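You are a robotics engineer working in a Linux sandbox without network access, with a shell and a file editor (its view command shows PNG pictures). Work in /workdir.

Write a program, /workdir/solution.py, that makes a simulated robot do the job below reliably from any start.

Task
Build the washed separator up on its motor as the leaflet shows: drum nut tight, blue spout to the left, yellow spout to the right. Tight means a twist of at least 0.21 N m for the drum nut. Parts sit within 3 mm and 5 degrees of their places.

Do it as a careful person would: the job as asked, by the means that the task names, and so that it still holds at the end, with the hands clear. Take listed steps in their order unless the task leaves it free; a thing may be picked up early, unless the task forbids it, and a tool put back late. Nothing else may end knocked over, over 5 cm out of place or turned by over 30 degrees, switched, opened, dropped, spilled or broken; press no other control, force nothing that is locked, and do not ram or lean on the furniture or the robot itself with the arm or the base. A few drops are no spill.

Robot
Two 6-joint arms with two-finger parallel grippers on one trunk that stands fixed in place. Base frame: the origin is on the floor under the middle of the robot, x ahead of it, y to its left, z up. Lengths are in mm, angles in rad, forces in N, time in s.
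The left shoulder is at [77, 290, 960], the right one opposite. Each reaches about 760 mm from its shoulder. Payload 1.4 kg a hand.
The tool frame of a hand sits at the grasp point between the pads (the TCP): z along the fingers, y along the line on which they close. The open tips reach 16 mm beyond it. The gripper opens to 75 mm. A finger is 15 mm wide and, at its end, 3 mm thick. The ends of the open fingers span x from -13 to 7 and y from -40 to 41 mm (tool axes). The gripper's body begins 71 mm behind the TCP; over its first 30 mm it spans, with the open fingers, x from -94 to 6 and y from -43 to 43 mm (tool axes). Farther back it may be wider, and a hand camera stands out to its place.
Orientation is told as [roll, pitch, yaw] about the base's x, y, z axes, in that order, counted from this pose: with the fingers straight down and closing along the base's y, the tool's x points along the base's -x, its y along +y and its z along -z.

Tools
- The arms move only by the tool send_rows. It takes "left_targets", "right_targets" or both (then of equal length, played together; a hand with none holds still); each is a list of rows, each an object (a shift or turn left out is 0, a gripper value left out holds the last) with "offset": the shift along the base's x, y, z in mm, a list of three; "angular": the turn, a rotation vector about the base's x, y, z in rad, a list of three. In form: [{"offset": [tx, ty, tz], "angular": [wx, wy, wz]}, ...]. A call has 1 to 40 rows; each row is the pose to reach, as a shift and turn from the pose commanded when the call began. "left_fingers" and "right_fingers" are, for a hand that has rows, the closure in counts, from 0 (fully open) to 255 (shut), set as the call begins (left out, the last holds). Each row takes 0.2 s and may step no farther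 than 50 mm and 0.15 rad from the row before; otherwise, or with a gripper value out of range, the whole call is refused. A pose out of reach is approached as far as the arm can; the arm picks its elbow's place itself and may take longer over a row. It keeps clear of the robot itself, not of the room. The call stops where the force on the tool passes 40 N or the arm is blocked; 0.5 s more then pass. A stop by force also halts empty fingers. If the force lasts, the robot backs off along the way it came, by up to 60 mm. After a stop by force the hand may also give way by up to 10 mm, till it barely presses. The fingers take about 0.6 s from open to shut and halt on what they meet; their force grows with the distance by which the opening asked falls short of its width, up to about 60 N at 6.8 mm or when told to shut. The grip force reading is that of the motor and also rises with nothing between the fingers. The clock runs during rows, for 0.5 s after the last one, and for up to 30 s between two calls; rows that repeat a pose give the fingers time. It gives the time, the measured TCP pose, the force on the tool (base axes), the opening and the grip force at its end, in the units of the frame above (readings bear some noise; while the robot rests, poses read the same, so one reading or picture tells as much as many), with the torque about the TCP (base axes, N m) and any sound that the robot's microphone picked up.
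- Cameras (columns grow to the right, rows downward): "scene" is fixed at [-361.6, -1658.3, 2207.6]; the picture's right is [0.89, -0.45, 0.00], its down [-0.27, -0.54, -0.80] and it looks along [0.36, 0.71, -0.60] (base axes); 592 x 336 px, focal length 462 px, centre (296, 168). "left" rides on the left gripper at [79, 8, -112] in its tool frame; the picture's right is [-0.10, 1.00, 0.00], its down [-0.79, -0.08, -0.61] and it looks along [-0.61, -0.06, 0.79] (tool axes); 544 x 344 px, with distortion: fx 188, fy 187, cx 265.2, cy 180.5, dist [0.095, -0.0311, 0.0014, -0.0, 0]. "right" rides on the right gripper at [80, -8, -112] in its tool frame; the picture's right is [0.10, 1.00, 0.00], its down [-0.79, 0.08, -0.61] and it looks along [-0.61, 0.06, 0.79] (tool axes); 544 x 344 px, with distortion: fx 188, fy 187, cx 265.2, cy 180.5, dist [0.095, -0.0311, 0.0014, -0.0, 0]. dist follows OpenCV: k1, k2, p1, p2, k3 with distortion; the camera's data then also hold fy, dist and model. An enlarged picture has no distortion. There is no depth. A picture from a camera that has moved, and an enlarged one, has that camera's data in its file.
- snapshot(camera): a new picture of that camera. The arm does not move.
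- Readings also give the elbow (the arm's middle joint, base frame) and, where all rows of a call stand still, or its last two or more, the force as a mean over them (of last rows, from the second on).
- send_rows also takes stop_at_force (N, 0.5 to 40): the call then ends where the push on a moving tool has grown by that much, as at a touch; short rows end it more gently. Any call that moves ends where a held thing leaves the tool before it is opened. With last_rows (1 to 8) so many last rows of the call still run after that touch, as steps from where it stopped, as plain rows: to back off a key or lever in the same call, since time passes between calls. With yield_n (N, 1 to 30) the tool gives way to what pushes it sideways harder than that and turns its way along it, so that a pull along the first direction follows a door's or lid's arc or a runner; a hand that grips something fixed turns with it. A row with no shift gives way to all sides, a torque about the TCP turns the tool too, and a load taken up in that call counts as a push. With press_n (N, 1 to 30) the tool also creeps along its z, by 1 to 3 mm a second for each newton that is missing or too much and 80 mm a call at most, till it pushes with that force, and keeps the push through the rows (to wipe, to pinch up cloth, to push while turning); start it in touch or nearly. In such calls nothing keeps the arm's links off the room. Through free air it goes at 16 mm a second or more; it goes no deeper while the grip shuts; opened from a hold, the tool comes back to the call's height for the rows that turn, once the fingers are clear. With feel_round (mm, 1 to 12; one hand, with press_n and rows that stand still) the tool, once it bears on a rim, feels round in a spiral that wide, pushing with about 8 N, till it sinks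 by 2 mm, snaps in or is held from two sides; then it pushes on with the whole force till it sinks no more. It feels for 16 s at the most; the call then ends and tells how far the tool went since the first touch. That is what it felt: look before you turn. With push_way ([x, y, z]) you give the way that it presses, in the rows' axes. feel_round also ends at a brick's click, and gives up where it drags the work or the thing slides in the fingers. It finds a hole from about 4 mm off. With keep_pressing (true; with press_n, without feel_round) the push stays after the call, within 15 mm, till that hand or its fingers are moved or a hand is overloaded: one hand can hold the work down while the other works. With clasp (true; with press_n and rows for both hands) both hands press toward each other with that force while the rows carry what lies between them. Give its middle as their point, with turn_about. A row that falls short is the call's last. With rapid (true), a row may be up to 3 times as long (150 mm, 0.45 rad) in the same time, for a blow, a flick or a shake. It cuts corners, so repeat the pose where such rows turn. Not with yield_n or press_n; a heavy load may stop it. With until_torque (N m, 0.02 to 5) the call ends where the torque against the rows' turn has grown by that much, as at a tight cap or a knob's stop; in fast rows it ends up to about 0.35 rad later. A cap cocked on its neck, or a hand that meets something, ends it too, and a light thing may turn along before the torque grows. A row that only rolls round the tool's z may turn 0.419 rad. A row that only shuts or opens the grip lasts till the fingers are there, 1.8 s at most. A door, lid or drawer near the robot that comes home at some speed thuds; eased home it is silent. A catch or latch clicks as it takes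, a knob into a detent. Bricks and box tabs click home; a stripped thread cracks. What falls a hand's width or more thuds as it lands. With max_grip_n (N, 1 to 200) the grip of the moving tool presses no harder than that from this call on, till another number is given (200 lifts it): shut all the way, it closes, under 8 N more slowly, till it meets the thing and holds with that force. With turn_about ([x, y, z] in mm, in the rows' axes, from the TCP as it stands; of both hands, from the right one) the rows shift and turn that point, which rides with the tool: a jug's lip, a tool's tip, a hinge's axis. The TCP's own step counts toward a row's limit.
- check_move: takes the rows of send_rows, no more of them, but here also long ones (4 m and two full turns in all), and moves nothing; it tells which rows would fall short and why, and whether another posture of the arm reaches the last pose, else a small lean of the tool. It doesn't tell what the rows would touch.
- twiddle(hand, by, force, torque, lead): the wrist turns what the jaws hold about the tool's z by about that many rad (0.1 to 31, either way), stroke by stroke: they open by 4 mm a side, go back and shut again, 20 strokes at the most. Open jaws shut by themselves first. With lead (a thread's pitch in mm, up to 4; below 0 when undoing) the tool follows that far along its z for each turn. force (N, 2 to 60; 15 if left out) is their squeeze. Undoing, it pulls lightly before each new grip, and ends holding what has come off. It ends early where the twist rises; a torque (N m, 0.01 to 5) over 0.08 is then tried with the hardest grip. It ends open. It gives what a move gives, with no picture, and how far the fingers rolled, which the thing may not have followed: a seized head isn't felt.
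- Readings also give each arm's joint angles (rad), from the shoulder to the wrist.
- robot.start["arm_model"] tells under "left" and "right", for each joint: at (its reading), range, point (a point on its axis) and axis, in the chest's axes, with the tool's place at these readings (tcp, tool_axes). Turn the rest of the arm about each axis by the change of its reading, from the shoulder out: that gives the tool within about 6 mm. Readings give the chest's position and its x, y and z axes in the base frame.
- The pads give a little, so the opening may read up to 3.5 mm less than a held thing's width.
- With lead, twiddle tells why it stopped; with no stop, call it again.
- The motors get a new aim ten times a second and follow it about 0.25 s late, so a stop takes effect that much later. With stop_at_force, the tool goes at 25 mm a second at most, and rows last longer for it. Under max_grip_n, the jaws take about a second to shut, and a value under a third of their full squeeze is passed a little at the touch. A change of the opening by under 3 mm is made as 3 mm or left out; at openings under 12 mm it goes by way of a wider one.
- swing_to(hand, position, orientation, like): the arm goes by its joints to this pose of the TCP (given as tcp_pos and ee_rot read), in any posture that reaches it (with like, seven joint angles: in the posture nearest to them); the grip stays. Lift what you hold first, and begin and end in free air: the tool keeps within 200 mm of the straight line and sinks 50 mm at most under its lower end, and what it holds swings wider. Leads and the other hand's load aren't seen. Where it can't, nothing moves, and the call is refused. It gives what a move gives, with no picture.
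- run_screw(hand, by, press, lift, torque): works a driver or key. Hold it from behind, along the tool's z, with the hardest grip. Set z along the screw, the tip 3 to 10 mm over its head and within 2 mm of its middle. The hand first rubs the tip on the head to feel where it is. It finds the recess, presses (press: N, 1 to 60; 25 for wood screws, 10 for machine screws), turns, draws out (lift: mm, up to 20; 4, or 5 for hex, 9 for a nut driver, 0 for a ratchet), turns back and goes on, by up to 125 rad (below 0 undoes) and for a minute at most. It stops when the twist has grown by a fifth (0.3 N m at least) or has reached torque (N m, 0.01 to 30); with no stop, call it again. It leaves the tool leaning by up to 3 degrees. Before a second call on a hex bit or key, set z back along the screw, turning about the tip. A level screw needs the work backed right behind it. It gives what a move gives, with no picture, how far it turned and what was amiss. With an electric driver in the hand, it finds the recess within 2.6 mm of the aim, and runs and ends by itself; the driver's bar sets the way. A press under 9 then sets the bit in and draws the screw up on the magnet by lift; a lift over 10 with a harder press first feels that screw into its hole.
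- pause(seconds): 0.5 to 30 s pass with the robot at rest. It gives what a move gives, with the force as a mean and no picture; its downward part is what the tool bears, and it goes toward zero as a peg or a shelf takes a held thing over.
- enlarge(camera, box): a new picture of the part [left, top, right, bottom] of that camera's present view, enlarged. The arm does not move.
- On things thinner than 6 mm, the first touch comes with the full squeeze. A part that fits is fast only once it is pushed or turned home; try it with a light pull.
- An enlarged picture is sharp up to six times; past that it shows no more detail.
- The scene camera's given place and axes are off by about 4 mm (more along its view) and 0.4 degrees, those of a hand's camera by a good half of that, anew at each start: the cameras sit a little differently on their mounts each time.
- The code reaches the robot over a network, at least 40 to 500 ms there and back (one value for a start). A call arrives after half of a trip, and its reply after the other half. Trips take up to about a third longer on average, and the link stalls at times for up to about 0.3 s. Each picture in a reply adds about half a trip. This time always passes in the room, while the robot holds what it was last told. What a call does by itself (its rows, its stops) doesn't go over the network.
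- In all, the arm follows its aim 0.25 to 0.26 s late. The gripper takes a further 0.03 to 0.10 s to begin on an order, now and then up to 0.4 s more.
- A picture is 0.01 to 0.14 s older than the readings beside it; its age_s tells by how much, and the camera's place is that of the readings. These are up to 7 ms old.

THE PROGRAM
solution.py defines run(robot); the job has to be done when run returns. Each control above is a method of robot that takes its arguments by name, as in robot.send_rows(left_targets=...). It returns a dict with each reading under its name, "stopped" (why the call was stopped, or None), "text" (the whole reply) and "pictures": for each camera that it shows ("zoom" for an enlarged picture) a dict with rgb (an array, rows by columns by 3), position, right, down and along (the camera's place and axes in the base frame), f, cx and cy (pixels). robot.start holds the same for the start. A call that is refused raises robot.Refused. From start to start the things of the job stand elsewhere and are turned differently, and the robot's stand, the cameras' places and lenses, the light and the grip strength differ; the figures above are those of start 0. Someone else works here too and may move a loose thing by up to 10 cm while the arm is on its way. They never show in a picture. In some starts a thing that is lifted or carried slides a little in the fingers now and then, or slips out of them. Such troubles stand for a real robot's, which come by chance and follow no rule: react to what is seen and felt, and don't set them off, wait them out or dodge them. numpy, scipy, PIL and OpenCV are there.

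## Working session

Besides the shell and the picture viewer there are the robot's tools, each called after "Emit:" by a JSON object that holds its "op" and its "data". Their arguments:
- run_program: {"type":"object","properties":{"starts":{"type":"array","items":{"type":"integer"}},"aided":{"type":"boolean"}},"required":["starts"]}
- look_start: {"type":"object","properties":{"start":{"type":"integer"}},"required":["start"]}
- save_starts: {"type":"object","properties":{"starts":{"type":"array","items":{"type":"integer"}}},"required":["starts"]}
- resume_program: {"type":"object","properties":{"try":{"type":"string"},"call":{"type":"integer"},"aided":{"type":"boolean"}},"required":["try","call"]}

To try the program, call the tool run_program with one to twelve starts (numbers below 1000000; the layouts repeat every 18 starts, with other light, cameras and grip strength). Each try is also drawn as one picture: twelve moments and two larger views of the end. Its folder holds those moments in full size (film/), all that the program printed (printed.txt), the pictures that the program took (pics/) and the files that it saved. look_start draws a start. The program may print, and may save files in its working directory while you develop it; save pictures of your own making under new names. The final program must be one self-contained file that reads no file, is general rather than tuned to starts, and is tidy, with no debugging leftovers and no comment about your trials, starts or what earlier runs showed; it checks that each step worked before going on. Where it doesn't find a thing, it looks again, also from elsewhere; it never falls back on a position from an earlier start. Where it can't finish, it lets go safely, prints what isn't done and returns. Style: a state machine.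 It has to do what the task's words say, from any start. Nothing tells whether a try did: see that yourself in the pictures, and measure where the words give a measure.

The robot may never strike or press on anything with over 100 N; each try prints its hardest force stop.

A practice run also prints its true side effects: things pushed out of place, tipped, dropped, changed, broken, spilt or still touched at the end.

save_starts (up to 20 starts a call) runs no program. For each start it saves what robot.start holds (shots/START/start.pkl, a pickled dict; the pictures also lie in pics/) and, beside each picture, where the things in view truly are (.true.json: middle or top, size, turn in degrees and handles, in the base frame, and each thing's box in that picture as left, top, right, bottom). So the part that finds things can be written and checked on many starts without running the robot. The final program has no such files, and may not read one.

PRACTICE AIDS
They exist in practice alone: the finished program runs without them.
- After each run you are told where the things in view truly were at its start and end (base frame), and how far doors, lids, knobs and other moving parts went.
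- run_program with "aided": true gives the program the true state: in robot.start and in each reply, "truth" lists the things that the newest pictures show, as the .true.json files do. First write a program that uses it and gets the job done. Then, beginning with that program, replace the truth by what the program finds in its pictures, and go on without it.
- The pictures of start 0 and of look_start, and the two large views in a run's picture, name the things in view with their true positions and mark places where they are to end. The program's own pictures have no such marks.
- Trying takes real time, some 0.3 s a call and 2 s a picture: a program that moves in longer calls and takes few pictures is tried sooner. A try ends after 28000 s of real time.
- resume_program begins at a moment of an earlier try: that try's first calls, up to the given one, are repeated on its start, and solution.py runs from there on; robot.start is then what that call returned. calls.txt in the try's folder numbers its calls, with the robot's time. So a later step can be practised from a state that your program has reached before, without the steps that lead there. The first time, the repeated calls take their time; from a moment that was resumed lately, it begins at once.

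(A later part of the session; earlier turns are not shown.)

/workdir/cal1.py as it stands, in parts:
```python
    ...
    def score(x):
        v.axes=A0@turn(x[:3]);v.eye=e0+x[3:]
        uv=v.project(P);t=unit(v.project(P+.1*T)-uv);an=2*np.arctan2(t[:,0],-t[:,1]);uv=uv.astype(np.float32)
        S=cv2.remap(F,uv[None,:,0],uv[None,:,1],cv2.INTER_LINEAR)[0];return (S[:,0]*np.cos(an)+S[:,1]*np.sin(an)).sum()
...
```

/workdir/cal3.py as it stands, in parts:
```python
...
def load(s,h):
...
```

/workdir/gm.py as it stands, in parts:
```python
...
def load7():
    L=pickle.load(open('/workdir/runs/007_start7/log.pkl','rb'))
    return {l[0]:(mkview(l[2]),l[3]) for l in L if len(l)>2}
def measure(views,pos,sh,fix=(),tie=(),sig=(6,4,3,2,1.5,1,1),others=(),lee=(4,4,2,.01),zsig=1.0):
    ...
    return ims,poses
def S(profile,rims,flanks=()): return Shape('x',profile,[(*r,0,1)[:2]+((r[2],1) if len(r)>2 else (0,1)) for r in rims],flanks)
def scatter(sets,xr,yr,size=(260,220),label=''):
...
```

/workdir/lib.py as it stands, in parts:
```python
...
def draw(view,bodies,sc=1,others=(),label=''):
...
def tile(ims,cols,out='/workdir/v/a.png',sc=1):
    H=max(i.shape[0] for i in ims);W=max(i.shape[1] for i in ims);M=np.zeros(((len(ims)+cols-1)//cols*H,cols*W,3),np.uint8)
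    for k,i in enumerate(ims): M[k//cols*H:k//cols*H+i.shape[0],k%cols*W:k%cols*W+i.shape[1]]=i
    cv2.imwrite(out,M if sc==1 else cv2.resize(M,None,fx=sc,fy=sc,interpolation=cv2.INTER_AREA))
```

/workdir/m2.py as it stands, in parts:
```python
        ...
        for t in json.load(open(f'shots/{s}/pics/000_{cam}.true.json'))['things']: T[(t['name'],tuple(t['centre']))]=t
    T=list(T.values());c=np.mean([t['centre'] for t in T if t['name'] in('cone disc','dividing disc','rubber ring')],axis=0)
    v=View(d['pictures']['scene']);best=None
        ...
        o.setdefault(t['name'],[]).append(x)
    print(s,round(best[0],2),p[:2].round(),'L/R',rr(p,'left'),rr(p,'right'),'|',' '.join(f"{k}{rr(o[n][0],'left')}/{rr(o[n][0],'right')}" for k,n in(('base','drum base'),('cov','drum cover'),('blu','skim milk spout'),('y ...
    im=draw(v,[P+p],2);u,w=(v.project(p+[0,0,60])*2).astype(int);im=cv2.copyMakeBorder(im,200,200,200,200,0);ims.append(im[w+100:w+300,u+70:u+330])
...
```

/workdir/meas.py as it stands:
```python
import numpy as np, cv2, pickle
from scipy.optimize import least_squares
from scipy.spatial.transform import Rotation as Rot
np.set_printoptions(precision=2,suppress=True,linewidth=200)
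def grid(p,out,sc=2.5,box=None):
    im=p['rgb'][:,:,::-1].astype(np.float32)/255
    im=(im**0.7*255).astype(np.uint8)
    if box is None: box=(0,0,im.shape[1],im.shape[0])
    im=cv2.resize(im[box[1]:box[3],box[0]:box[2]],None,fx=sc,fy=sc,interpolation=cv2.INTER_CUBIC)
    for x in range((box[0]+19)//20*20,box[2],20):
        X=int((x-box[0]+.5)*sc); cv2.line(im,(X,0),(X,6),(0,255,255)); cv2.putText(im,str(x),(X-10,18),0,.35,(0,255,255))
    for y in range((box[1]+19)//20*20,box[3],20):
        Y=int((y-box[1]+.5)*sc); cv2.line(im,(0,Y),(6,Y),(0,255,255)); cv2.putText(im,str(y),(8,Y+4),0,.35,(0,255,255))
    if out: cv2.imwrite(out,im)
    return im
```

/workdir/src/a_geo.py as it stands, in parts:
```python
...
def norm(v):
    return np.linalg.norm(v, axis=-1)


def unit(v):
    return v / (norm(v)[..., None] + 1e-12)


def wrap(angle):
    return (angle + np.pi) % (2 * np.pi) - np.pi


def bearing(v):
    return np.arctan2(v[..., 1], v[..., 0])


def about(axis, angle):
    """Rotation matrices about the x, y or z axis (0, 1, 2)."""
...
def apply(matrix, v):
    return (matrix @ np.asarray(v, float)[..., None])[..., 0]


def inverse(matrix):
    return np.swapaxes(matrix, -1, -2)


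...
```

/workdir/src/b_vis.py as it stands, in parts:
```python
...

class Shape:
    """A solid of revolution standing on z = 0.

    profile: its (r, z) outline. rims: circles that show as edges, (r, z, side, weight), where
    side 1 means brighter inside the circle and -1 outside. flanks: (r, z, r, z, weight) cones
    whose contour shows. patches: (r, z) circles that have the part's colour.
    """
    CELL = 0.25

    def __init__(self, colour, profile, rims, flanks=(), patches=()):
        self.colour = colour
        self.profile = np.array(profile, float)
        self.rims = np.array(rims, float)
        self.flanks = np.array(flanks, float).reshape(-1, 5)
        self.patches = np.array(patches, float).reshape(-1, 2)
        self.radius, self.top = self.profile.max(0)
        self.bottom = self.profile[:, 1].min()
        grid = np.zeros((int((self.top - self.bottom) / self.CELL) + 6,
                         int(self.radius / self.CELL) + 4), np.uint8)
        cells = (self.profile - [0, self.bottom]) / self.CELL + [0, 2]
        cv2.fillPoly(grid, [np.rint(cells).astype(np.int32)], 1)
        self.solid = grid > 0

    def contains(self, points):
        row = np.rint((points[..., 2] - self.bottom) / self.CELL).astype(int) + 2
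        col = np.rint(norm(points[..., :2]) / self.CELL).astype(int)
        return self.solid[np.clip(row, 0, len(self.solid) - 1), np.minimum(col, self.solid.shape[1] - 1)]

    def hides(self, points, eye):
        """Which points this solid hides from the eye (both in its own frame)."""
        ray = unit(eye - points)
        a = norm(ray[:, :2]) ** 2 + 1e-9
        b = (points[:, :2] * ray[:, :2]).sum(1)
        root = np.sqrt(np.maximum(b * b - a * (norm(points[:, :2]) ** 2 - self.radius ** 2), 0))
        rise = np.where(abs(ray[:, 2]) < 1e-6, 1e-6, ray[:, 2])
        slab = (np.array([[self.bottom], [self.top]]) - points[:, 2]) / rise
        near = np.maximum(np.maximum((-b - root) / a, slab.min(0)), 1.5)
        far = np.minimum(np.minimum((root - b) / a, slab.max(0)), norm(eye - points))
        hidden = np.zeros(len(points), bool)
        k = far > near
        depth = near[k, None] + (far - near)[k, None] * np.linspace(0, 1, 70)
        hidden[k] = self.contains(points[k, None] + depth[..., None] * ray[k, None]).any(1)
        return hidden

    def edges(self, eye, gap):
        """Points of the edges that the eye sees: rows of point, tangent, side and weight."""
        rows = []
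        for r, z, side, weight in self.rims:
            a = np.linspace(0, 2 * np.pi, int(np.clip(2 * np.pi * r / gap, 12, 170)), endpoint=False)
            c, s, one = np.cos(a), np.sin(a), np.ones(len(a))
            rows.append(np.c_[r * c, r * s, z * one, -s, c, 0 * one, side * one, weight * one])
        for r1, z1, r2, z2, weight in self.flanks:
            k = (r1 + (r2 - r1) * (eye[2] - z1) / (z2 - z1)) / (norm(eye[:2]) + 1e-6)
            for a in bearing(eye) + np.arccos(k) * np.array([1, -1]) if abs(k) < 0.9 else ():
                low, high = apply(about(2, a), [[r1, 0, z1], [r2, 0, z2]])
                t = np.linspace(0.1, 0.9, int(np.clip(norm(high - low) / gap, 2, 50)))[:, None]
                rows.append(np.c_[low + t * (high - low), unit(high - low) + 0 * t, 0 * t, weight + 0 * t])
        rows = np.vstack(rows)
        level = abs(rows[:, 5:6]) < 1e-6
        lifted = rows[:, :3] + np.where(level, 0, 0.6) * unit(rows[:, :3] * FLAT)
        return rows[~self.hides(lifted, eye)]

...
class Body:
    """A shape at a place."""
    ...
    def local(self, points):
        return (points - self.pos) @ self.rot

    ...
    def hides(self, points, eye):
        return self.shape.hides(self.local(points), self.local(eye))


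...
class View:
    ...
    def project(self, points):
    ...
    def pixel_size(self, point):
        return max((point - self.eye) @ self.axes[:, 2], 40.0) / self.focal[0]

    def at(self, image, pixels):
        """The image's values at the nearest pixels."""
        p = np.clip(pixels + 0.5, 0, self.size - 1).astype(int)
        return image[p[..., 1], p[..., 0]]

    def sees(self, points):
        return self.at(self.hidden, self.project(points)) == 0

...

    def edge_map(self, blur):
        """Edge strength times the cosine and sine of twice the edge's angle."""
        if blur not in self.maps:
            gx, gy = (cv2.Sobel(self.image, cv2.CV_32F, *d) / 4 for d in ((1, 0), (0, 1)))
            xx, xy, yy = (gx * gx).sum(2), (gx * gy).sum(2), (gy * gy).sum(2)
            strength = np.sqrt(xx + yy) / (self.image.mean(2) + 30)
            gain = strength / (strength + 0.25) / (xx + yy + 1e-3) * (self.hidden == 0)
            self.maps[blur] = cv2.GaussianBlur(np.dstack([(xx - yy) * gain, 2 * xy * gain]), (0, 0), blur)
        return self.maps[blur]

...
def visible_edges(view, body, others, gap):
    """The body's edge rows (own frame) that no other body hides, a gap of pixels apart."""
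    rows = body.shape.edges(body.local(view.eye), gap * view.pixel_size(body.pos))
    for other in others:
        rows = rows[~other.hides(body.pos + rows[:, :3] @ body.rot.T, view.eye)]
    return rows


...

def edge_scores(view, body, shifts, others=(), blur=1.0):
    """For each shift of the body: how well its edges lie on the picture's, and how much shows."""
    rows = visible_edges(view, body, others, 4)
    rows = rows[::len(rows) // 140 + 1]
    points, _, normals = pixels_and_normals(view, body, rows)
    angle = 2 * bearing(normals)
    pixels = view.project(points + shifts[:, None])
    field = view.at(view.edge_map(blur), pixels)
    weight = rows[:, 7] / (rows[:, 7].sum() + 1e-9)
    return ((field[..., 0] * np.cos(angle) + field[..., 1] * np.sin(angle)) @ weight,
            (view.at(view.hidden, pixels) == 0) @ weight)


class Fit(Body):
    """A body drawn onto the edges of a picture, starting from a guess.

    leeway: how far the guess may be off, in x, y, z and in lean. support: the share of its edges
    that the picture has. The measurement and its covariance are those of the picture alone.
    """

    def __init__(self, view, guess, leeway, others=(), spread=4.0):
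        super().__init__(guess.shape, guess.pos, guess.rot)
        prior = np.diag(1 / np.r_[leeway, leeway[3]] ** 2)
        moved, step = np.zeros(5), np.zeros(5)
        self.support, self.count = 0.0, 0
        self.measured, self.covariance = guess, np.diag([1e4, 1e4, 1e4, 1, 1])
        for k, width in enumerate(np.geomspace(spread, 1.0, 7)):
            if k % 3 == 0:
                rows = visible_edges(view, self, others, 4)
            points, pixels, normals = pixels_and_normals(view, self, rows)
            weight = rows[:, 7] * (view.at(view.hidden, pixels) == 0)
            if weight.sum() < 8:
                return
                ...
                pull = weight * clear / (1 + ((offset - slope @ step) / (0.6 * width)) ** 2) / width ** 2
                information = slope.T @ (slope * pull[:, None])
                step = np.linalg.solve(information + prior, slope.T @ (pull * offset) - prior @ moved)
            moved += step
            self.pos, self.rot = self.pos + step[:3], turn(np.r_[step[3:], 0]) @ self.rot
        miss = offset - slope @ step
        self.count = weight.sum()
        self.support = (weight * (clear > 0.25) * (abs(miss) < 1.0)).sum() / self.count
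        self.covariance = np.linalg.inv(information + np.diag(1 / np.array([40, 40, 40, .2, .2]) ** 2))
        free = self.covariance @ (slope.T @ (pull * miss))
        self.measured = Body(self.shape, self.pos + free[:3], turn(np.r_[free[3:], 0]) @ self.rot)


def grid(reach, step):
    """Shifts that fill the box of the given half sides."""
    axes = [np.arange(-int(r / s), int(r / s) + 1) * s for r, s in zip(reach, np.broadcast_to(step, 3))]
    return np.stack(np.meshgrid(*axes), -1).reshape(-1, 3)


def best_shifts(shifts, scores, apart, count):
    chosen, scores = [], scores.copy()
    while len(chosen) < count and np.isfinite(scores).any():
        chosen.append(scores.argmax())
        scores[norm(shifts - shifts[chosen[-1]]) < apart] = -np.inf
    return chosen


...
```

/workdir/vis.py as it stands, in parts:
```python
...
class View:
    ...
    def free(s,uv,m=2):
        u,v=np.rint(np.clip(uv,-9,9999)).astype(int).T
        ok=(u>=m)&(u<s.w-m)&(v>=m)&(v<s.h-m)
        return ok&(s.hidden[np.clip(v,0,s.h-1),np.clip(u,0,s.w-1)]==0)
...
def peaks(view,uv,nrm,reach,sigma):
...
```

View /workdir/v/c.png

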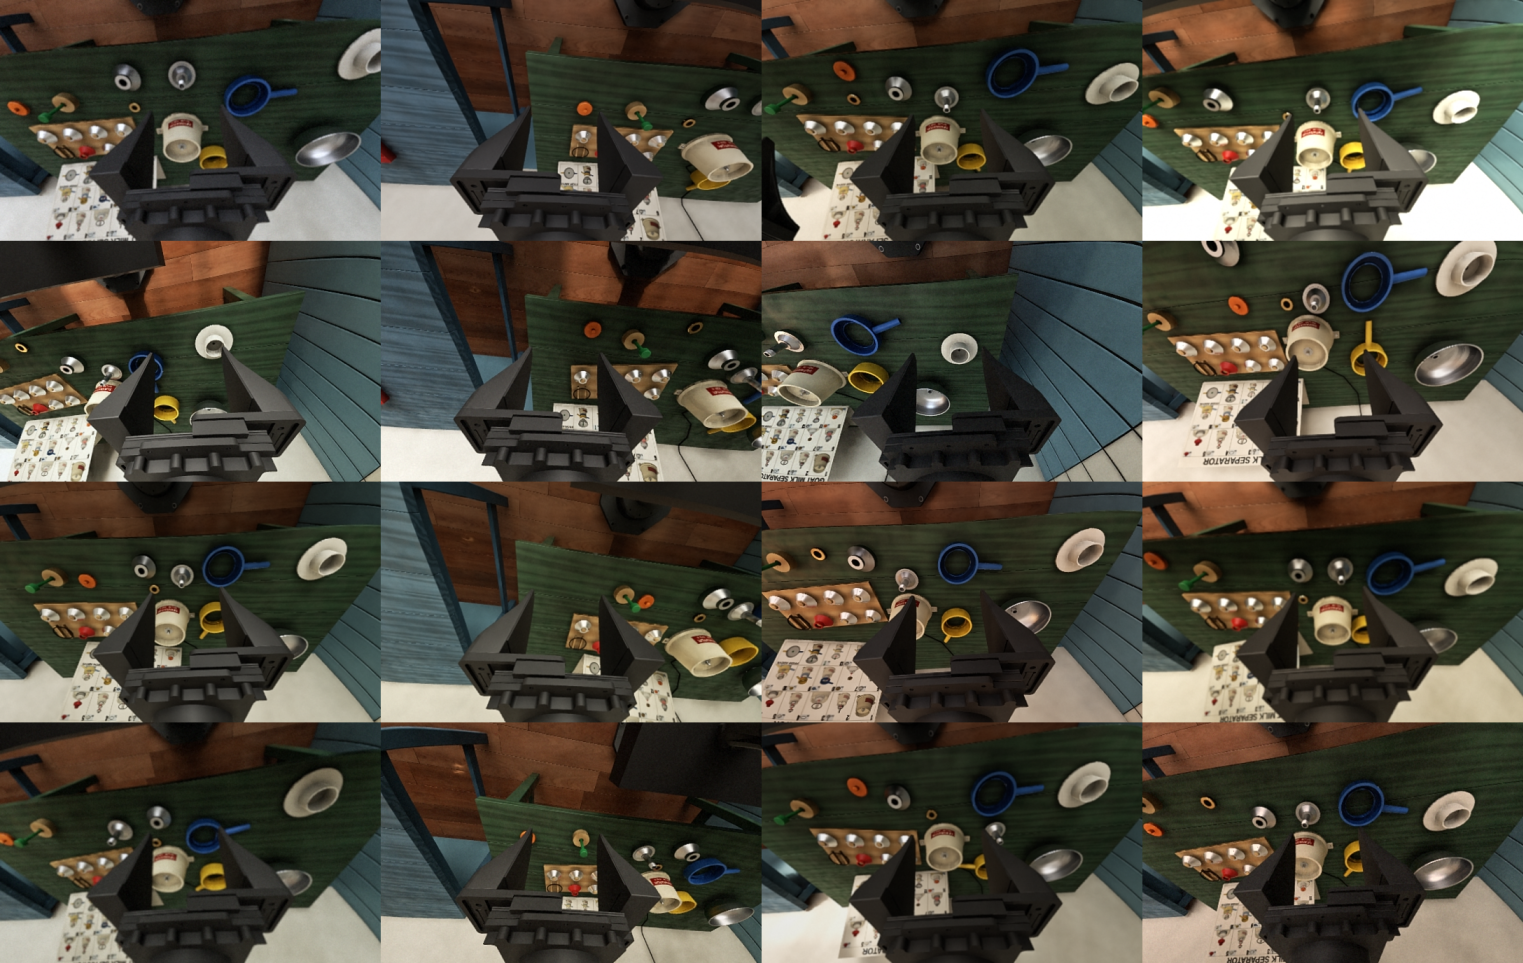

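```bash
cd /workdir && python3 - <<'EOF'
import re
s=open('src/b_vis.py').read()
s=s.replace('''class Shape:
    """A solid''','''# Hue and its tolerance in degrees, then the ranges of saturation and of brightness.
COLOURS = {'red': (3, 11, 0.6, 1, 0.1, 1), 'orange': (20, 8, 0.7, 1, 0.2, 1), 'yellow': (42, 12, 0.7, 1, 0.15, 1),
           'green': (128, 25, 0.45, 1, 0.08, 1), 'blue': (215, 18, 0.48, 1, 0.07, 1),
           'brass': (38, 16, 0.3, 0.9, 0.18, 1), 'pale': (0, 180, 0, 0.42, 0.25, 1), 'black': (0, 180, 0, 1, 0, 0.24)}


class Shape:
    """A solid''')
s=s.replace('''    CELL = 0.25

    def __init__(self, colour, profile, rims, flanks=(), patches=()):''','''    CELL = 0.25
    BORDER = 45

    def __init__(self, profile, colour=None, rims=(), flanks=(), patches=()):''')
a=s.index("        grid = np.zeros((int((self.top"); b=s.index("    def hides(self, points, eye):\n        \"\"\"Which")
s=s[:a]+'''        self.corner = np.array([0, self.bottom - self.BORDER])
        size = (np.array([self.radius, self.top]) + self.BORDER - self.corner) / self.CELL
        air = np.ones(size[::-1].astype(int), np.uint8)
        cv2.fillPoly(air, [np.rint((self.profile - self.corner) / self.CELL).astype(np.int32)], 0)
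        self.distances = cv2.distanceTransform(air, cv2.DIST_L2, 5) * self.CELL

    def distance(self, points):
        """How far the points are from the solid: 0 inside it, and BORDER at most."""
        row = np.rint((points[..., 2] - self.corner[1]) / self.CELL).astype(int)
        col = np.rint(np.hypot(points[..., 0], points[..., 1]) / self.CELL).astype(int)
        rows, cols = self.distances.shape
        return np.minimum(self.distances[np.clip(row, 0, rows - 1), np.minimum(col, cols - 1)], self.BORDER)

'''+s[b:]
s=s.replace("hidden[k] = self.contains(points[k, None] + depth[..., None] * ray[k, None]).any(1)","hidden[k] = (self.distance(points[k, None] + depth[..., None] * ray[k, None]) == 0).any(1)")
s=s.replace('''        k = far > near
''','''        k = far > near
        if not k.any():
            return hidden
''')
s=s.replace('''    def edge_map(self, blur):''','''    def coloured(self, colour):
        if colour not in self.maps:
            hue, tolerance, *ranges = COLOURS[colour]
            h, s, v = cv2.split(cv2.cvtColor(self.image / 255, cv2.COLOR_RGB2HSV))
            self.maps[colour] = ((abs((h - hue + 180) % 360 - 180) <= tolerance) & (self.hidden == 0)
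                                 & (s >= ranges[0]) & (s <= ranges[1]) & (v >= ranges[2]) & (v <= ranges[3]))
        return self.maps[colour]

    def colour_share(self, colour, points):
        """The share of the shown points (last axis) that have the colour."""
        pixels = self.project(points)
        shown = (self.at(self.hidden, pixels) == 0).sum(-1)
        return self.at(self.coloured(colour), pixels).sum(-1) / np.maximum(shown, 0.4 * points.shape[-2] + 0.1)

    def edge_share(self, points, tangents, weights, blur):
        """How well lines through the points (last axis) lie on the picture's edges, 0 to 1."""
        pixels = self.project(points)
        angle = 2 * bearing(self.project(points + 0.1 * tangents) - pixels)
        field = self.at(self.edge_map(blur), pixels)
        shown = (self.at(self.hidden, pixels) == 0) @ weights
        return (-(field[..., 0] * np.cos(angle) + field[..., 1] * np.sin(angle)) @ weights
                / np.maximum(shown, 0.6 * weights.sum() + 1e-6))

    def edge_map(self, blur):''')
a=s.index("def edge_scores("); b=s.index("class Fit(Body)")
s=s[:a]+s[b:]
a=s.index("def best_shifts(")
s=s[:a]+'''def peaks(places, scores, apart, count):
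    """The indices of the best places that lie apart from each other."""
    chosen, scores = [], scores.copy()
    while len(chosen) < count and np.isfinite(scores).any():
        chosen.append(scores.argmax())
        scores[norm(places - places[chosen[-1]]) < apart] = -np.inf
    return chosen


def match(view, guess, leeway, others=()):
    """Seeks the body round the guess and fits it; the best of a few beginnings wins."""
    leeway = np.array(leeway, float)
    pixel = view.pixel_size(guess.pos)
    along = unit(guess.pos - view.eye)
    across = unit(np.cross(along, view.axes[:, 1]))
    frame = np.array([across, np.cross(along, across)])
    reach = 2.5 * norm(frame * leeway[:3])
    step = max(1.5 * pixel, reach.max() / 14)
    shifts = grid([*reach, 0], step)[:, :2] @ frame
    shifts -= np.outer((shifts / leeway[:3] ** 2) @ along / (along ** 2 / leeway[:3] ** 2).sum(), along)
    rows = visible_edges(view, guess, others, 4)
    rows = rows[::len(rows) // 140 + 1]
    scores = view.edge_share(guess.pos + shifts[:, None] + rows[:, :3] @ guess.rot.T, rows[:, 3:6] @ guess.rot.T,
                             rows[:, 7], round(step / pixel / 2 + 0.5))
    scores *= np.exp(-0.03 * norm(shifts / leeway[:3]) ** 2)
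    fits = [Fit(view, guess, leeway, others, max(3.0, 1.2 * step / pixel), shifts[k])
            for k in peaks(shifts, scores, 2.5 * step, 3) if scores[k] >= 0.7 * scores.max()]
    return max(fits or [Fit(view, guess, leeway, others)], key=lambda fit: fit.support)


def seek(view, shape, places, count):
    """The likeliest of the places for an upright body of this shape, each with its score."""
    places = places[view.sees(places + shape.top / 2 * UP)]
    ray = view.eye - places
    bands = np.rint(np.arctan2(ray[:, 2], norm(ray * FLAT)) / 0.2)
    scores = np.zeros(len(places))
    for band in np.unique(bands):
        k = np.flatnonzero(bands == band)
        distance = np.median(norm(ray[k]))
        eye = distance * np.array([np.cos(0.2 * band), 0, np.sin(0.2 * band)])
        facing = inverse(about(2, bearing(ray[k])))
        share = view.colour_share(shape.colour, places[k, None] + shape.skin(eye) @ facing)
        k, facing, share = k[share > 0.4], facing[share > 0.4], share[share > 0.4]
        rows = shape.edges(eye, 3 * distance / view.focal[0])
        rows = rows[::len(rows) // 90 + 1]
        scores[k] = share * view.edge_share(places[k, None] + rows[:, :3] @ facing, rows[:, 3:6] @ facing,
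                                            rows[:, 7], 1)
    return [(scores[k], places[k]) for k in peaks(places, scores, 0.9 * shape.radius, count) if scores[k] > 0.06]
'''
s=s.replace('''others=(), spread=4.0):
        super().__init__(guess.shape, guess.pos, guess.rot)''','''others=(), spread=4.0, shift=(0, 0, 0)):
        super().__init__(guess.shape, guess.pos + shift, guess.rot)''')
s=s.replace("moved, step = np.zeros(5), np.zeros(5)\n        self.support, self.count = 0.0, 0","moved = np.r_[shift, 0., 0.]\n        self.support = self.count = self.colour = 0.0")
s=s.replace('''        self.covariance = np.linalg.inv(information''','''        skin = self.pos + self.shape.skin(self.local(view.eye)) @ self.rot.T
        for other in others:
            skin = skin[~other.hides(skin, view.eye)]
        self.colour = view.colour_share(self.shape.colour, skin)
        self.covariance = np.linalg.inv(information''')
s=s.replace('''support: the share of its edges
    that the picture has.''','''support and colour: the shares
    of its edges and of its skin that the picture bears out.
   ''')
open('src/b_vis.py','w').write(s)
g=open('gm.py').read()
g=g.replace("Shape('x',profile,[","Shape(profile,'pale',[").replace("for r in rims],flanks)","for r in rims],flanks,[rims[0][:2]])")
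open('gm.py','w').write(g)
EOF
cat > src/ba_parts.py <<'EOF'


# ---------------------------------------------------------------- the separator's parts

class Grip:
    """How a part is held: the pads' point `pad` (x, z in hand axes) meets it at this height, on
    its axis or, with an offset, on its wall. The jaws come with a gap on each side."""

    def __init__(self, height, width, gap, force, pad=(0, -9), offset=0.0):
        self.height, self.width, self.force, self.offset = height, width, force, offset
        self.opening = width + 2 * gap
        self.pad = np.array([pad[0], 0., pad[1]])

    def hand_place(self, foot, rot, side):
        """The TCP for a hand with this attitude on an upright part with its foot there."""
        return foot + self.height * UP + side * self.offset * rot[..., 1] - apply(rot, self.pad)


class Kind:
    """A sort of part. Heights are those of its foot over the table: rest where it is laid out,
    clear where it passes over what takes it, mouth where it begins to engage, seat when home.
    It is let go `drop` over its seat, and lifted by `lift` to get it free."""

    def __init__(self, name, shape, grip, rest, clear, mouth, seat, drop=0.0, lift=25.0, tube=None):
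        self.name, self.shape, self.grip, self.tube = name, shape, grip, tube
        self.rest, self.clear, self.mouth, self.seat, self.drop, self.lift = rest, clear, mouth, seat, drop, lift


def spout_shape(colour, top):
    return Shape([(40, 0), (51, 0), (51, 6), (58, 6), (58, top), (51.9, top), (51.9, 7.4), (41, 7.4), (41, 15), (40, 15)],
                 colour, [(58, top, 0, 1), (51.87, top, 0, 1), (58, 6, 0, .6)], [(58, 6, 58, top, .5)],
                 [(55, top), (58, top / 2 + 3), (51.8, top - 8)])


MOTOR = Shape([(0, 0), (76, 0), (76, 8.7), (67, 8.7), (58, 86), (58, 106), (51.9, 106), (51.9, 86), (13.7, 86),
               (13.7, 87.5), (5, 87.5), (5, 98), (3.7, 100), (0, 100)], 'pale',
              [(58, 106, 0, 1), (51.89, 106, 0, 1), (13.68, 87.57, 0, 1), (76.1, 0.7, 0, .5), (51.9, 85.9, 0, .3)],
              patches=[(55, 106), (35, 86), (58, 95), (71, 8.7)])
BASE = Kind('drum base', Shape(
    [(0, 0), (35, 0), (35, 17.5), (29.65, 17.5), (29.65, 19), (26.5, 19), (14.5, 32), (14.5, 33.7), (9, 33.7), (9, 81),
     (7.4, 83), (5.9, 83), (5.9, 45), (0, 45)], 'pale',
    [(35, 17.5, 1, 1), (29.65, 17.5, 0, .3), (14.48, 33.7, 0, .7), (5.86, 83, -1, 1.5), (7.44, 83, 0, .7)],
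    [(9, 34, 9, 80, 1)], [(32.3, 17.5), (21, 25), (11.8, 33.7)]),
    Grip(60, 18, 10, 60), rest=0, clear=116, mouth=100, seat=87.5)
RING = Kind('rubber ring', Shape(
    [(30.6, 1), (31.6, 0), (33.5, 0), (34.5, 1), (34.5, 3), (33.5, 4), (31.6, 4), (30.6, 3)], 'black',
    [(34.5, 2, -1, 1), (30.6, 2, 1, 1)], patches=[(32.5, 4)]),
    Grip(2, 4, 6, 12, (-1.5, -12), 32.5), rest=20, clear=180, mouth=113, seat=105, drop=8)
DISC = Kind('cone disc', Shape(
    [(27.7, 0), (29, 0), (14.6, 16.35), (9.7, 16.35), (9.7, 15.4), (14.1, 15.4)], 'pale',
    [(29, 0, 0, 1), (14.6, 16.35, 0, .6), (9.7, 16.35, 0, 1)], [(29, 0, 14.6, 16.35, 1)], [(22, 8), (12, 16.35)]),
    Grip(0.3, 58, 6, 20, (-1.5, -12)), rest=20, clear=179, mouth=155, seat=106.5, drop=9, lift=32)
DIVIDER = Kind('dividing disc', Shape(
    [(27.7, 0), (29, 0), (14.6, 16.35), (13.5, 16.35), (13.5, 26.7), (9.65, 26.7), (9.65, 15.4), (14.1, 15.4)], 'red',
    [(29, 0, 0, 1), (13.47, 26.7, 0, 1), (9.62, 26.7, 0, 1), (13.47, 16.3, 0, .5)], [(29, 0, 14.6, 16.35, 1)],
    [(22, 8), (11.6, 26.7)]),
    Grip(25, 27, 8, 30, (-1, -11)), rest=20, clear=179, mouth=155, seat=120.3, drop=2, lift=32)
COVER = Kind('drum cover', Shape(
    [(31, 0), (34.5, 0), (34.5, 19.5), (17.5, 38.75), (17.5, 48), (9.7, 48), (9.7, 39), (14, 39), (31, 19)], 'pale',
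    [(34.5, 19.5, 1, 1), (17.5, 48, 1, 1), (9.7, 48, -1, 1), (17.5, 38.75, 0, .6)], [(34.5, 19.5, 17.5, 38.75, .7)],
    [(26, 29.2), (13.6, 48)]),
    Grip(47, 35, 8, 60, (-1, -11)), rest=0, clear=179, mouth=131.5, seat=108.5)
NUT = Kind('drum nut', Shape(
    [(9.2, 0), (16, 0), (16, 11), (15, 12), (9.2, 12)], 'brass',
    [(15.3, 12, 1, 1), (9.22, 12, -1, 1.5)], patches=[(12.2, 12)]),
    Grip(9.5, 32, 8, 60, (-1, -11)), rest=0, clear=178, mouth=170.5, seat=156.5)
SKIM_SPOUT = Kind('blue spout', spout_shape('blue', 34), Grip(27, 6, 7, 60, offset=55),
                  rest=0, clear=180, mouth=106, seat=100, tube=np.pi / 2)
CREAM_SPOUT = Kind('yellow spout', spout_shape('yellow', 50), Grip(43, 6, 7, 60, offset=55),
                   rest=0, clear=180, mouth=134, seat=128, tube=-np.pi / 2)
CHAMBER = Kind('float chamber', Shape(
    [(0, 0), (51, 0), (51, 6), (58, 6), (58, 10.2), (29.5, 10.2), (29.5, 43), (26.8, 43), (26.8, 9), (0, 9)], 'pale',
    [(58, 10.2, 0, 1), (29.53, 43, 0, 1), (26.79, 43, 0, 1), (58, 6, 0, .5)], [(29.5, 11, 29.5, 43, .3)],
    [(50, 10.2), (38, 10.2), (28.2, 43)]),
    Grip(30, 59, 8, 60), rest=0, clear=188, mouth=178, seat=172)
FLOAT = Kind('float', Shape(
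    [(0, 0), (23.5, 0), (23.5, 9), (22, 10.6), (6, 10.6), (6, 21), (5, 22), (0, 22)], 'orange',
    [(23.5, 8.8, 0, 1), (23.5, 1.1, 0, 1), (6.05, 10.6, 0, .5), (5.7, 21.2, 0, .3)], patches=[(19, 10.6), (12, 10.6)]),
    Grip(20, 12, 6, 25, (-1, -11)), rest=0, clear=224, mouth=215, seat=181, drop=6)
BOWL = Kind('milk bowl', Shape(
    [(0, 0), (26, 0), (26, 18), (50, 21), (70, 34), (80, 55), (83, 78), (80.3, 78), (77, 55), (68, 36), (49, 24),
     (8.7, 22), (8.7, 25.8), (0, 25.8)], 'pale',
    [(83, 78, 0, 1), (80.35, 78, 0, 1), (5.55, 25.8, -1, 2)], patches=[(81.7, 78), (20, 22.6), (36, 23.4)]),
    Grip(71, 3, 8, 60, offset=81.3), rest=0, clear=226, mouth=215, seat=207)
PLUG = Kind('milk plug', Shape(
    [(0, 0), (4.5, 0), (4.5, 76), (11, 76), (11, 89), (10, 90), (0, 90)], 'green',
    [(10.85, 89.5, 0, 1), (10.8, 76.2, 0, 1)], [(4.5, 30, 4.5, 76, 1), (11, 76, 11, 89, 1)],
    [(6, 90), (11, 83), (4.5, 50)]),
    Grip(85, 22, 8, 30), rest=5, clear=245, mouth=233, seat=220, lift=34)
DISC_PITCH = 2.3
LEAFLET = [BASE, RING] + 6 * [DISC] + [DIVIDER, COVER, NUT, SKIM_SPOUT, CREAM_SPOUT, CHAMBER, FLOAT, BOWL, PLUG]

# What the parts are laid out on, measured from their feet.
PEG = Shape([(0, -20), (58, -20), (58, -11), (13, -11), (9, 19.5), (0, 19.5)])
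BOARD = Shape([(0, -20), (58, -20), (58, -11), (0, -11)])
STAND = Shape([(0, -5), (26, -5), (26, 19), (0, 19)])
SUPPORTS = {DISC: PEG, DIVIDER: PEG, RING: BOARD, PLUG: STAND}
RAILS = np.array([(x, y, -3, 3.5) for x in np.linspace(-36, 36, 13) for y in (-14, 14)])
TUBE = np.array([(x, 0, 18 - (x - 58) * 0.08, 11.5 - (x - 58) * 0.03) for x in np.linspace(64, 128, 7)])
LUG_EDGES = np.array([(x, side * y, 4, 0, 1, 0) for side in (1, -1) for x in (-10, 10) for y in np.linspace(80, 96, 9)])


def tube_bearing(view, body, others, reach=np.pi):
    """Where a spout's tube points, as a turn from the body's x axis, or None if it is not seen."""
    angles = np.arange(-reach, reach, 0.25 * DEG)
    line = np.c_[np.linspace(72, 126, 10), np.zeros(10), np.linspace(17, 12.5, 10)]
    points = body.pos + line @ inverse(about(2, angles)) @ body.rot.T
    pixels = view.project(points)
    shown = view.at(view.hidden, pixels) == 0
    for other in (body, *others):
        shown &= ~other.hides(points.reshape(-1, 3), view.eye).reshape(shown.shape)
    hits = view.at(view.coloured(body.shape.colour), pixels) & shown
    middle = np.convolve(np.tile(hits.sum(1), 3), np.ones(31), 'same')[len(angles):2 * len(angles)].argmax()
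    near = abs(wrap(angles - angles[middle])) < 0.25
    offsets = wrap(angles[near] - angles[middle])[:, None]
    width = hits[near].sum(0) * 0.25 * DEG * line[:, 0]
    whole = (width > 12) & (width < 45) & (shown[near] | (abs(offsets) > 15 / line[:, 0])).all(0)
    if whole.sum() < 3:
        return None
    return angles[middle] + np.median((offsets * hits[near]).sum(0)[whole] / hits[near].sum(0)[whole])


def lug_scores(view, motor, angles):
    """How well the motor's two lugs show for each turn of the motor."""
    facing = inverse(about(2, angles))
    shown = ~motor.hides(motor.pos + LUG_EDGES[:, :3], view.eye)
    edges = LUG_EDGES[shown]
    return shown.mean() * view.edge_share(motor.pos + edges[:, :3] @ facing, edges[:, 3:] @ facing, np.ones(len(edges)), 1)
EOF
python3 - <<'EOF'
exec(open('/workdir/gm.py').read())
V=load7(); ims=[]
for n,k in [('div0',DIVIDER),('div1',DIVIDER),('ring0',RING),('ring1',RING),('disc0',DISC),('plug0',PLUG),('plug1',PLUG),('float0',FLOAT),('float1',FLOAT),('nut0',NUT),('nut1',NUT),('motor0',None),('motor1',None),('base0',BASE),('base1',BASE),('cover0',COVER),('blue0',SKIM_SPOUT),('blue1',SKIM_SPOUT),('yellow0',CREAM_SPOUT),('yellow1',CREAM_SPOUT),('bowl0',BOWL),('bowl1',BOWL),('chamber0',CHAMBER),('chamber1',CHAMBER)]:
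    v,p=V[n]; t=time.time(); f=match(v,Body(k.shape if k else MOTOR,p),(6,6,2,.01)); t=time.time()-t
    x=''
    if k and k.tube: x=np.degrees(tube_bearing(v,f,[]) or 0)
    if not k: a=np.arange(-25,25,.25)*DEG; sc=lug_scores(v,f,a); x=(a[sc.argmax()]/DEG,sc.max())
    print(n,f'{f.support:.2f} {f.colour:.2f} {f.count:.0f}',f.pos-p,f.measured.pos-f.pos,np.degrees(f.measured.rot[:2,2]),np.sqrt(np.diag(f.covariance))[:3],f'{t:.2f}s',x)
    ims.append(draw(v,[f],label=n))
tile(ims,5,sc=.64)
EOF
```

```text
div0 0.92 1.00 328 [ 1.27  0.44 -0.84] [ 0.01  0.   -0.  ] [-0.26 -0.08] [0.11 0.03 0.09] 0.06s 
div1 0.86 1.00 376 [ 1.99 -0.75 -1.16] [ 0.02 -0.   -0.  ] [-0.43  0.03] [0.16 0.05 0.06] 0.04s 
ring0 1.00 1.00 156 [ 1.74 -0.45 -2.65] [-0.01  0.    0.01] [0.5  0.12] [0.15 0.03 0.15] 0.05s 
ring1 0.79 1.00 160 [ 2.74  0.14 -2.61] [ 0.04  0.01 -0.02] [0.03 0.09] [0.34 0.11 0.14] 0.05s 
disc0 0.82 0.67 307 [ 2.18 -0.63  0.66] [-0.01  0.    0.  ] [0.14 0.08] [0.21 0.03 0.06] 0.04s 
plug0 0.89 0.89 122 [ 1.19  0.87 -1.57] [ 0.23  0.08 -0.19] [-0.02 -0.11] [1.11 0.38 0.65] 0.04s 
plug1 0.84 0.45 138 [ 2.66  0.47 -0.21] [ 0.37 -0.08  0.01] [-0.26  0.11] [1.64 0.4  0.39] 0.05s 
float0 0.76 1.00 266 [ 2.21 -0.9  -0.48] [-0.02  0.    0.03] [ 0.39 -0.24] [0.1  0.03 0.17] 0.04s 
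float1 0.73 1.00 209 [ 2.68 -0.87  0.49] [ 0.04 -0.    0.  ] [-0.52  0.09] [0.21 0.04 0.17] 0.04s 
nut0 0.68 0.71 189 [-2.36  2.05 -0.83] [-0.05 -0.    0.05] [ 0.33 -0.11] [0.41 0.31 0.66] 0.03s 
nut1 0.84 1.00 262 [-1.39  2.79 -0.27] [-0. -0.  0.] [ 0.18 -0.11] [0.37 0.27 0.2 ] 0.03s 
motor0 0.93 0.59 257 [ 1.39 12.81 -0.82] [ 0.01  0.02 -0.  ] [-0.   -0.16] [0.2  0.21 0.17] 0.04s (np.float64(-2.0), np.float64(0.26418661067095733))
motor1 0.96 0.89 278 [ 0.88 13.51 -0.19] [-0.    0.01  0.  ] [ 0.1  -0.25] [0.19 0.14 0.08] 0.04s (np.float64(-0.25), np.float64(0.27345671388752707))
base0 0.94 0.91 250 [0.2  0.38 0.37] [-0.    0.    0.01] [-0.12 -0.07] [0.1  0.07 0.22] 0.03s 
base1 0.95 0.93 271 [-0.08 -0.38  0.26] [0. 0. 0.] [-0.12 -0.19] [0.16 0.1  0.11] 0.04s 
cover0 1.00 1.00 291 [-0.25 -0.74  0.55] [-0.01  0.01  0.  ] [-0.   -0.26] [0.14 0.14 0.07] 0.04s 
blue0 1.00 1.00 260 [-2.16 -0.28  0.29] [ 0.01  0.01 -0.01] [-0.13 -0.07] [0.16 0.13 0.22] 0.04s 82.12500000001037
blue1 0.99 0.81 273 [-2.6  -0.46  1.28] [-0.02  0.01  0.01] [ 0.15 -0.31] [0.24 0.09 0.14] 0.03s 80.87873134329391
yellow0 0.99 1.00 299 [-0.03  3.19  0.9 ] [-0.01  0.01  0.01] [ 0.05 -0.22] [0.16 0.11 0.15] 0.04s -21.182432432426147
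yellow1 0.98 0.93 311 [-0.85  2.53  0.9 ] [-0.01  0.    0.  ] [ 0.14 -0.18] [0.17 0.13 0.12] 0.04s -20.62499999999369
bowl0 0.57 0.75 316 [ 4.4   5.32 -0.77] [ 0.02  0.03 -0.02] [-0.05 -0.23] [0.22 0.19 0.19] 0.06s 
bowl1 0.61 1.00 244 [-5.89  0.76  2.5 ] [-0.02 -0.    0.01] [ 0.23 -0.35] [0.27 0.19 0.11] 0.05s 
chamber0 0.90 1.00 365 [-3.1   2.93  2.95] [-0.   -0.    0.01] [ 0.09 -0.2 ] [0.06 0.07 0.14] 0.07s 
chamber1 0.91 1.00 402 [-2.46  1.33  2.89] [-0. -0.  0.] [ 0.15 -0.19] [0.1  0.11 0.06] 0.07s 
```

```bash
cd /workdir && python3 - <<'EOF'
s=open('src/b_vis.py').read()
s=s.replace('''rims: circles that show as edges, (r, z, side, weight), where
    side 1 means brighter inside the circle and -1 outside. flanks:''','''rims: circles that show as edges, (r, z, side, weight), where
    side 1 means brighter inside the circle and -1 outside; a fifth number is the radius of a bead
    along the circle, whose outer (or, below 0, inner) contour shows. flanks:''')
s=s.replace("self.rims = np.array(rims, float)","self.rims = np.array([(*rim, 0)[:5] for rim in rims], float)")
s=s.replace("for r, z, side, weight in self.rims:","for r, z, side, weight, bead in self.rims:")
s=s.replace("            rows.append(np.c_[r * c, r * s, z * one, -s, c, 0 * one, side * one, weight * one])",
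"""            points, tangents = np.c_[r * c, r * s, z * one], np.c_[-s, c, 0 * one]
            points += bead * unit(np.cross(tangents, eye - points))
            rows.append(np.c_[points, tangents, side * one, weight * one])""")
open('src/b_vis.py','w').write(s)
s=open('src/ba_parts.py').read()
s=s.replace("""[(30.6, 1), (31.6, 0), (33.5, 0), (34.5, 1), (34.5, 3), (33.5, 4), (31.6, 4), (30.6, 3)], 'black',
    [(34.5, 2, -1, 1), (30.6, 2, 1, 1)]""","""[(31, 2), (32.5, 0.4), (34, 2), (32.5, 3.6)], 'black',
    [(32.5, 2, -1, 1, 2), (32.5, 2, 1, 1, -2)]""")
open('src/ba_parts.py','w').write(s)
EOF
python3 - <<'EOF'
exec(open('/workdir/gm.py').read())
from meas import grid as G
V=load7(); ims=[]
for R,b in[(32.5,2),(32.5,1.8),(32.7,1.8),(32.25,2.0),(32.25,2.2)]:
  RING.shape.rims[:,0]=R; RING.shape.rims[:,4]=[b,-b]
  print(R,b,[(round(f.support,2),(f.pos-V[n][1]).round(1)) for n in('ring0','ring1') for f in [match(V[n][0],Body(RING.shape,V[n][1]),(3,3,2,.01))]])
ims=[G({'rgb':V[n][0].rgb},None,2.2,(70,60,440,344)) for n in('bowl0','bowl1')]
tile(ims,2)
EOF
```

```text
32.5 2 [(np.float64(1.0), array([ 1.7, -0.4, -1.9])), (np.float64(1.0), array([ 1.9, -0.1, -1. ]))]
32.5 1.8 [(np.float64(0.58), array([ 1. , -0.4, -1.3])), (np.float64(0.61), array([ 0.6, -0.5, -0.5]))]
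32.7 1.8 [(np.float64(0.57), array([ 1.7, -0.4, -2. ])), (np.float64(0.6), array([ 1.6, -0.2, -0.9]))]
32.25 2.0 [(np.float64(1.0), array([ 0.8, -0.4, -1. ])), (np.float64(1.0), array([ 0.5, -0.5, -0.5]))]
32.25 2.2 [(np.float64(0.46), array([ 1.4, -0.4, -1.6])), (np.float64(0.47), array([ 1.4, -0.3, -0.8]))]
```

View /workdir/v/a.png

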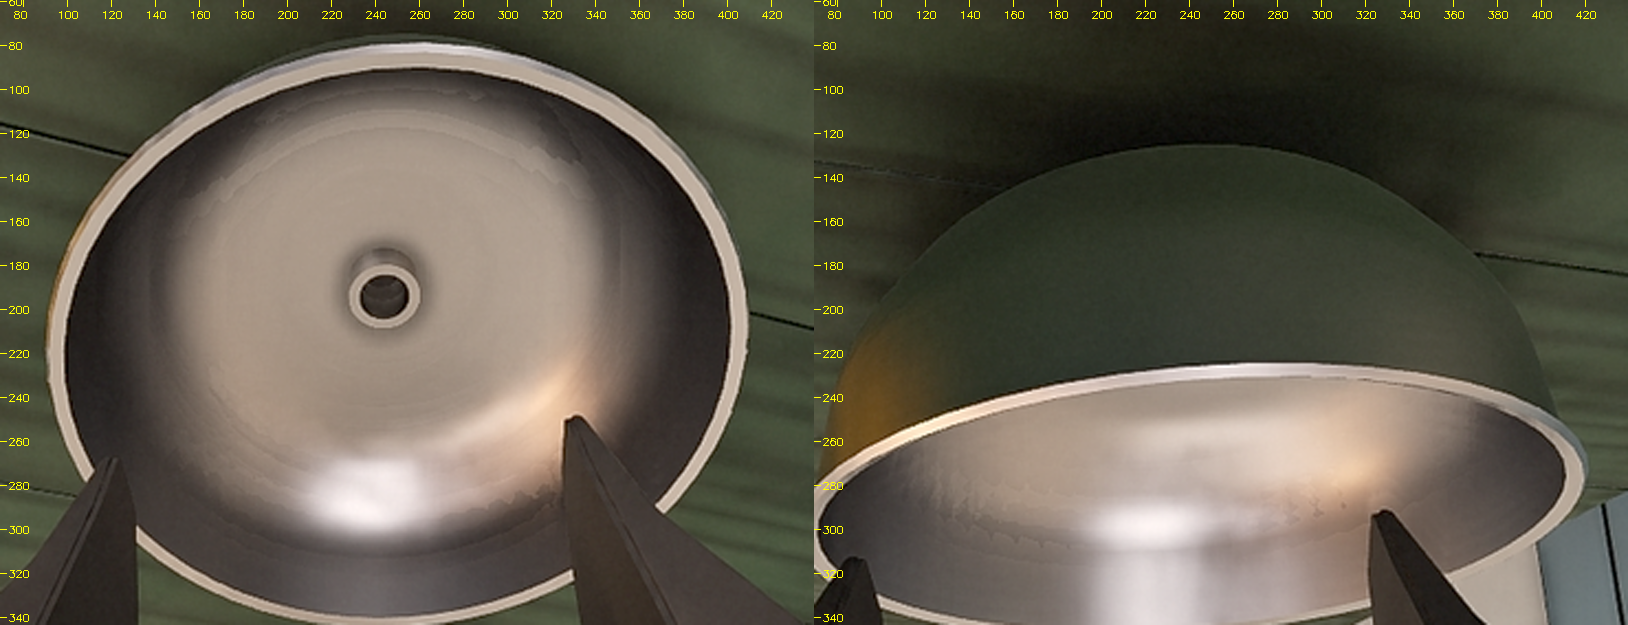

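```bash
cd /workdir && sed -i 's/\[(32.5, 2, -1, 1, 2), (32.5, 2, 1, 1, -2)\]/[(32.35, 2, -1, 1, 2), (32.35, 2, 1, 1, -2)]/' src/ba_parts.py && python3 - <<'EOF'
exec(open('/workdir/gm.py').read())
V=load7(); ims=[]
L=dict(pickle.load(open('runs/004_start7/log.pkl','rb')))
def go(name,names,sh,fix=(),tie=(),dz=0,pos=None,**k):
    print(name); r=measure([V[n][0] for n in names],(V[names[0]][1] if pos is None else np.array(pos,float))+dz*UP,sh,fix,tie,**k); ims.extend(r[0]); return r[1]
for ri in (77,78,79):
  p=go('bowl',['bowl0','bowl1'],S([(0,0),(26,0),(26,18),(55,22),(76,45),(80,74),(83,76.5),(ri+3.2,78),(ri,78),(74,45),(55,25),(9,22),(9,28),(0,28)],[(ri,78,-1),(ri+3.4,78,1),(5.55,26,-1),(8.7,26,1)]),[(0,1)],[(0,1,1),(2,3,1)],sig=(3,2,1.5,1,1),zsig=3)
v=V['bowl1'][0]; P,R=p[1]
# silhouette rays in the plane of the view
for u,w in[(250,124.5),(120,176),(370,175),(95,212),(395,225)]:
    d=R.T@ray(v,u,w); e=R.T@(v.eye-P); t=np.linspace(120,330,15); q=e+t[:,None]*d; print([(round(norm(a[:2])),round(a[2])) for a in q if norm(a[:2])<90])
tile(ims[-2:],2)
EOF
```

```text
bowl
  83.70,78.00 (242/340); 87.95,78.02 (186/340); 5.55,25.58 (0/0); 9.77,25.58 (6/6)
  tilt [[-0.1, -0.1], [0.1, -0.3]] [[5.5, 5.7, -2.2], [4.4, 5.2, -0.7]]
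bowl
  83.75,78.00 (242/340); 88.00,78.02 (188/340); 5.55,25.58 (0/0); 9.78,25.58 (6/6)
  tilt [[-0.1, -0.1], [0.1, -0.3]] [[5.6, 5.7, -2.3], [4.6, 5.3, -0.8]]
bowl
  83.80,78.00 (242/340); 88.06,78.02 (187/340); 5.55,25.57 (0/0); 9.80,25.57 (6/6)
  tilt [[-0.1, -0.1], [0.1, -0.3]] [[5.7, 5.7, -2.5], [4.7, 5.3, -0.8]]
[(90, 41), (78, 31), (67, 22), (56, 13), (44, 3), (34, -6), (24, -16), (16, -25), (16, -34), (22, -44), (32, -53)]
[(85, 44), (76, 36), (69, 28), (64, 19), (60, 11), (60, 2), (61, -6), (65, -14), (71, -23), (79, -31)]
[(89, 53), (82, 46), (77, 38), (74, 30), (73, 23), (74, 15), (78, 7), (83, 0), (90, -8)]
[(87, 56), (81, 49), (76, 41), (73, 34), (73, 26), (74, 19), (78, 11), (84, 4)]
[(89, 71), (84, 65), (81, 58), (80, 52), (82, 46), (86, 40)]
```

```bash
cd /workdir && python3 - <<'EOF'
import pickle,collections
L=pickle.load(open('/workdir/v/layouts.pkl','rb')); D=collections.defaultdict(set)
for k,(m,T) in L.items():
    for t in T: D[t['name']].add((tuple(t['size']),tuple(t['foot_top_z'])))
for n,v in D.items(): print(n,v)
print([t for t in L[7][1] if 'bowl' in t['name']])
EOF
```

```text
drum base {((70.0, 70.0, 83.0), (730.0, 813.0))}
rubber ring {((69.0, 69.0, 4.0), (750.0, 754.0))}
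cone disc {((58.0, 58.0, 17.0), (750.0, 767.0))}
dividing disc {((58.0, 58.0, 27.0), (750.0, 777.0))}
drum cover {((69.0, 69.0, 48.0), (730.0, 778.0))}
skim milk spout {((194.0, 116.0, 34.0), (730.0, 764.0))}
cream spout {((195.0, 116.0, 50.0), (730.0, 780.0))}
float chamber {((116.0, 116.0, 43.0), (730.0, 773.0))}
float {((47.0, 47.0, 22.0), (730.0, 752.0))}
milk bowl {((166.0, 162.0, 78.0), (730.0, 808.0))}
milk plug {((22.0, 22.0, 90.0), (735.0, 825.0))}
[{'name': 'milk bowl', 'centre': [562.0, 488.0, 769.0], 'size': [166.0, 162.0, 78.0], 'yaw': -76.0, 'tilt': 0, 'foot_top_z': [730.0, 808.0]}]
```

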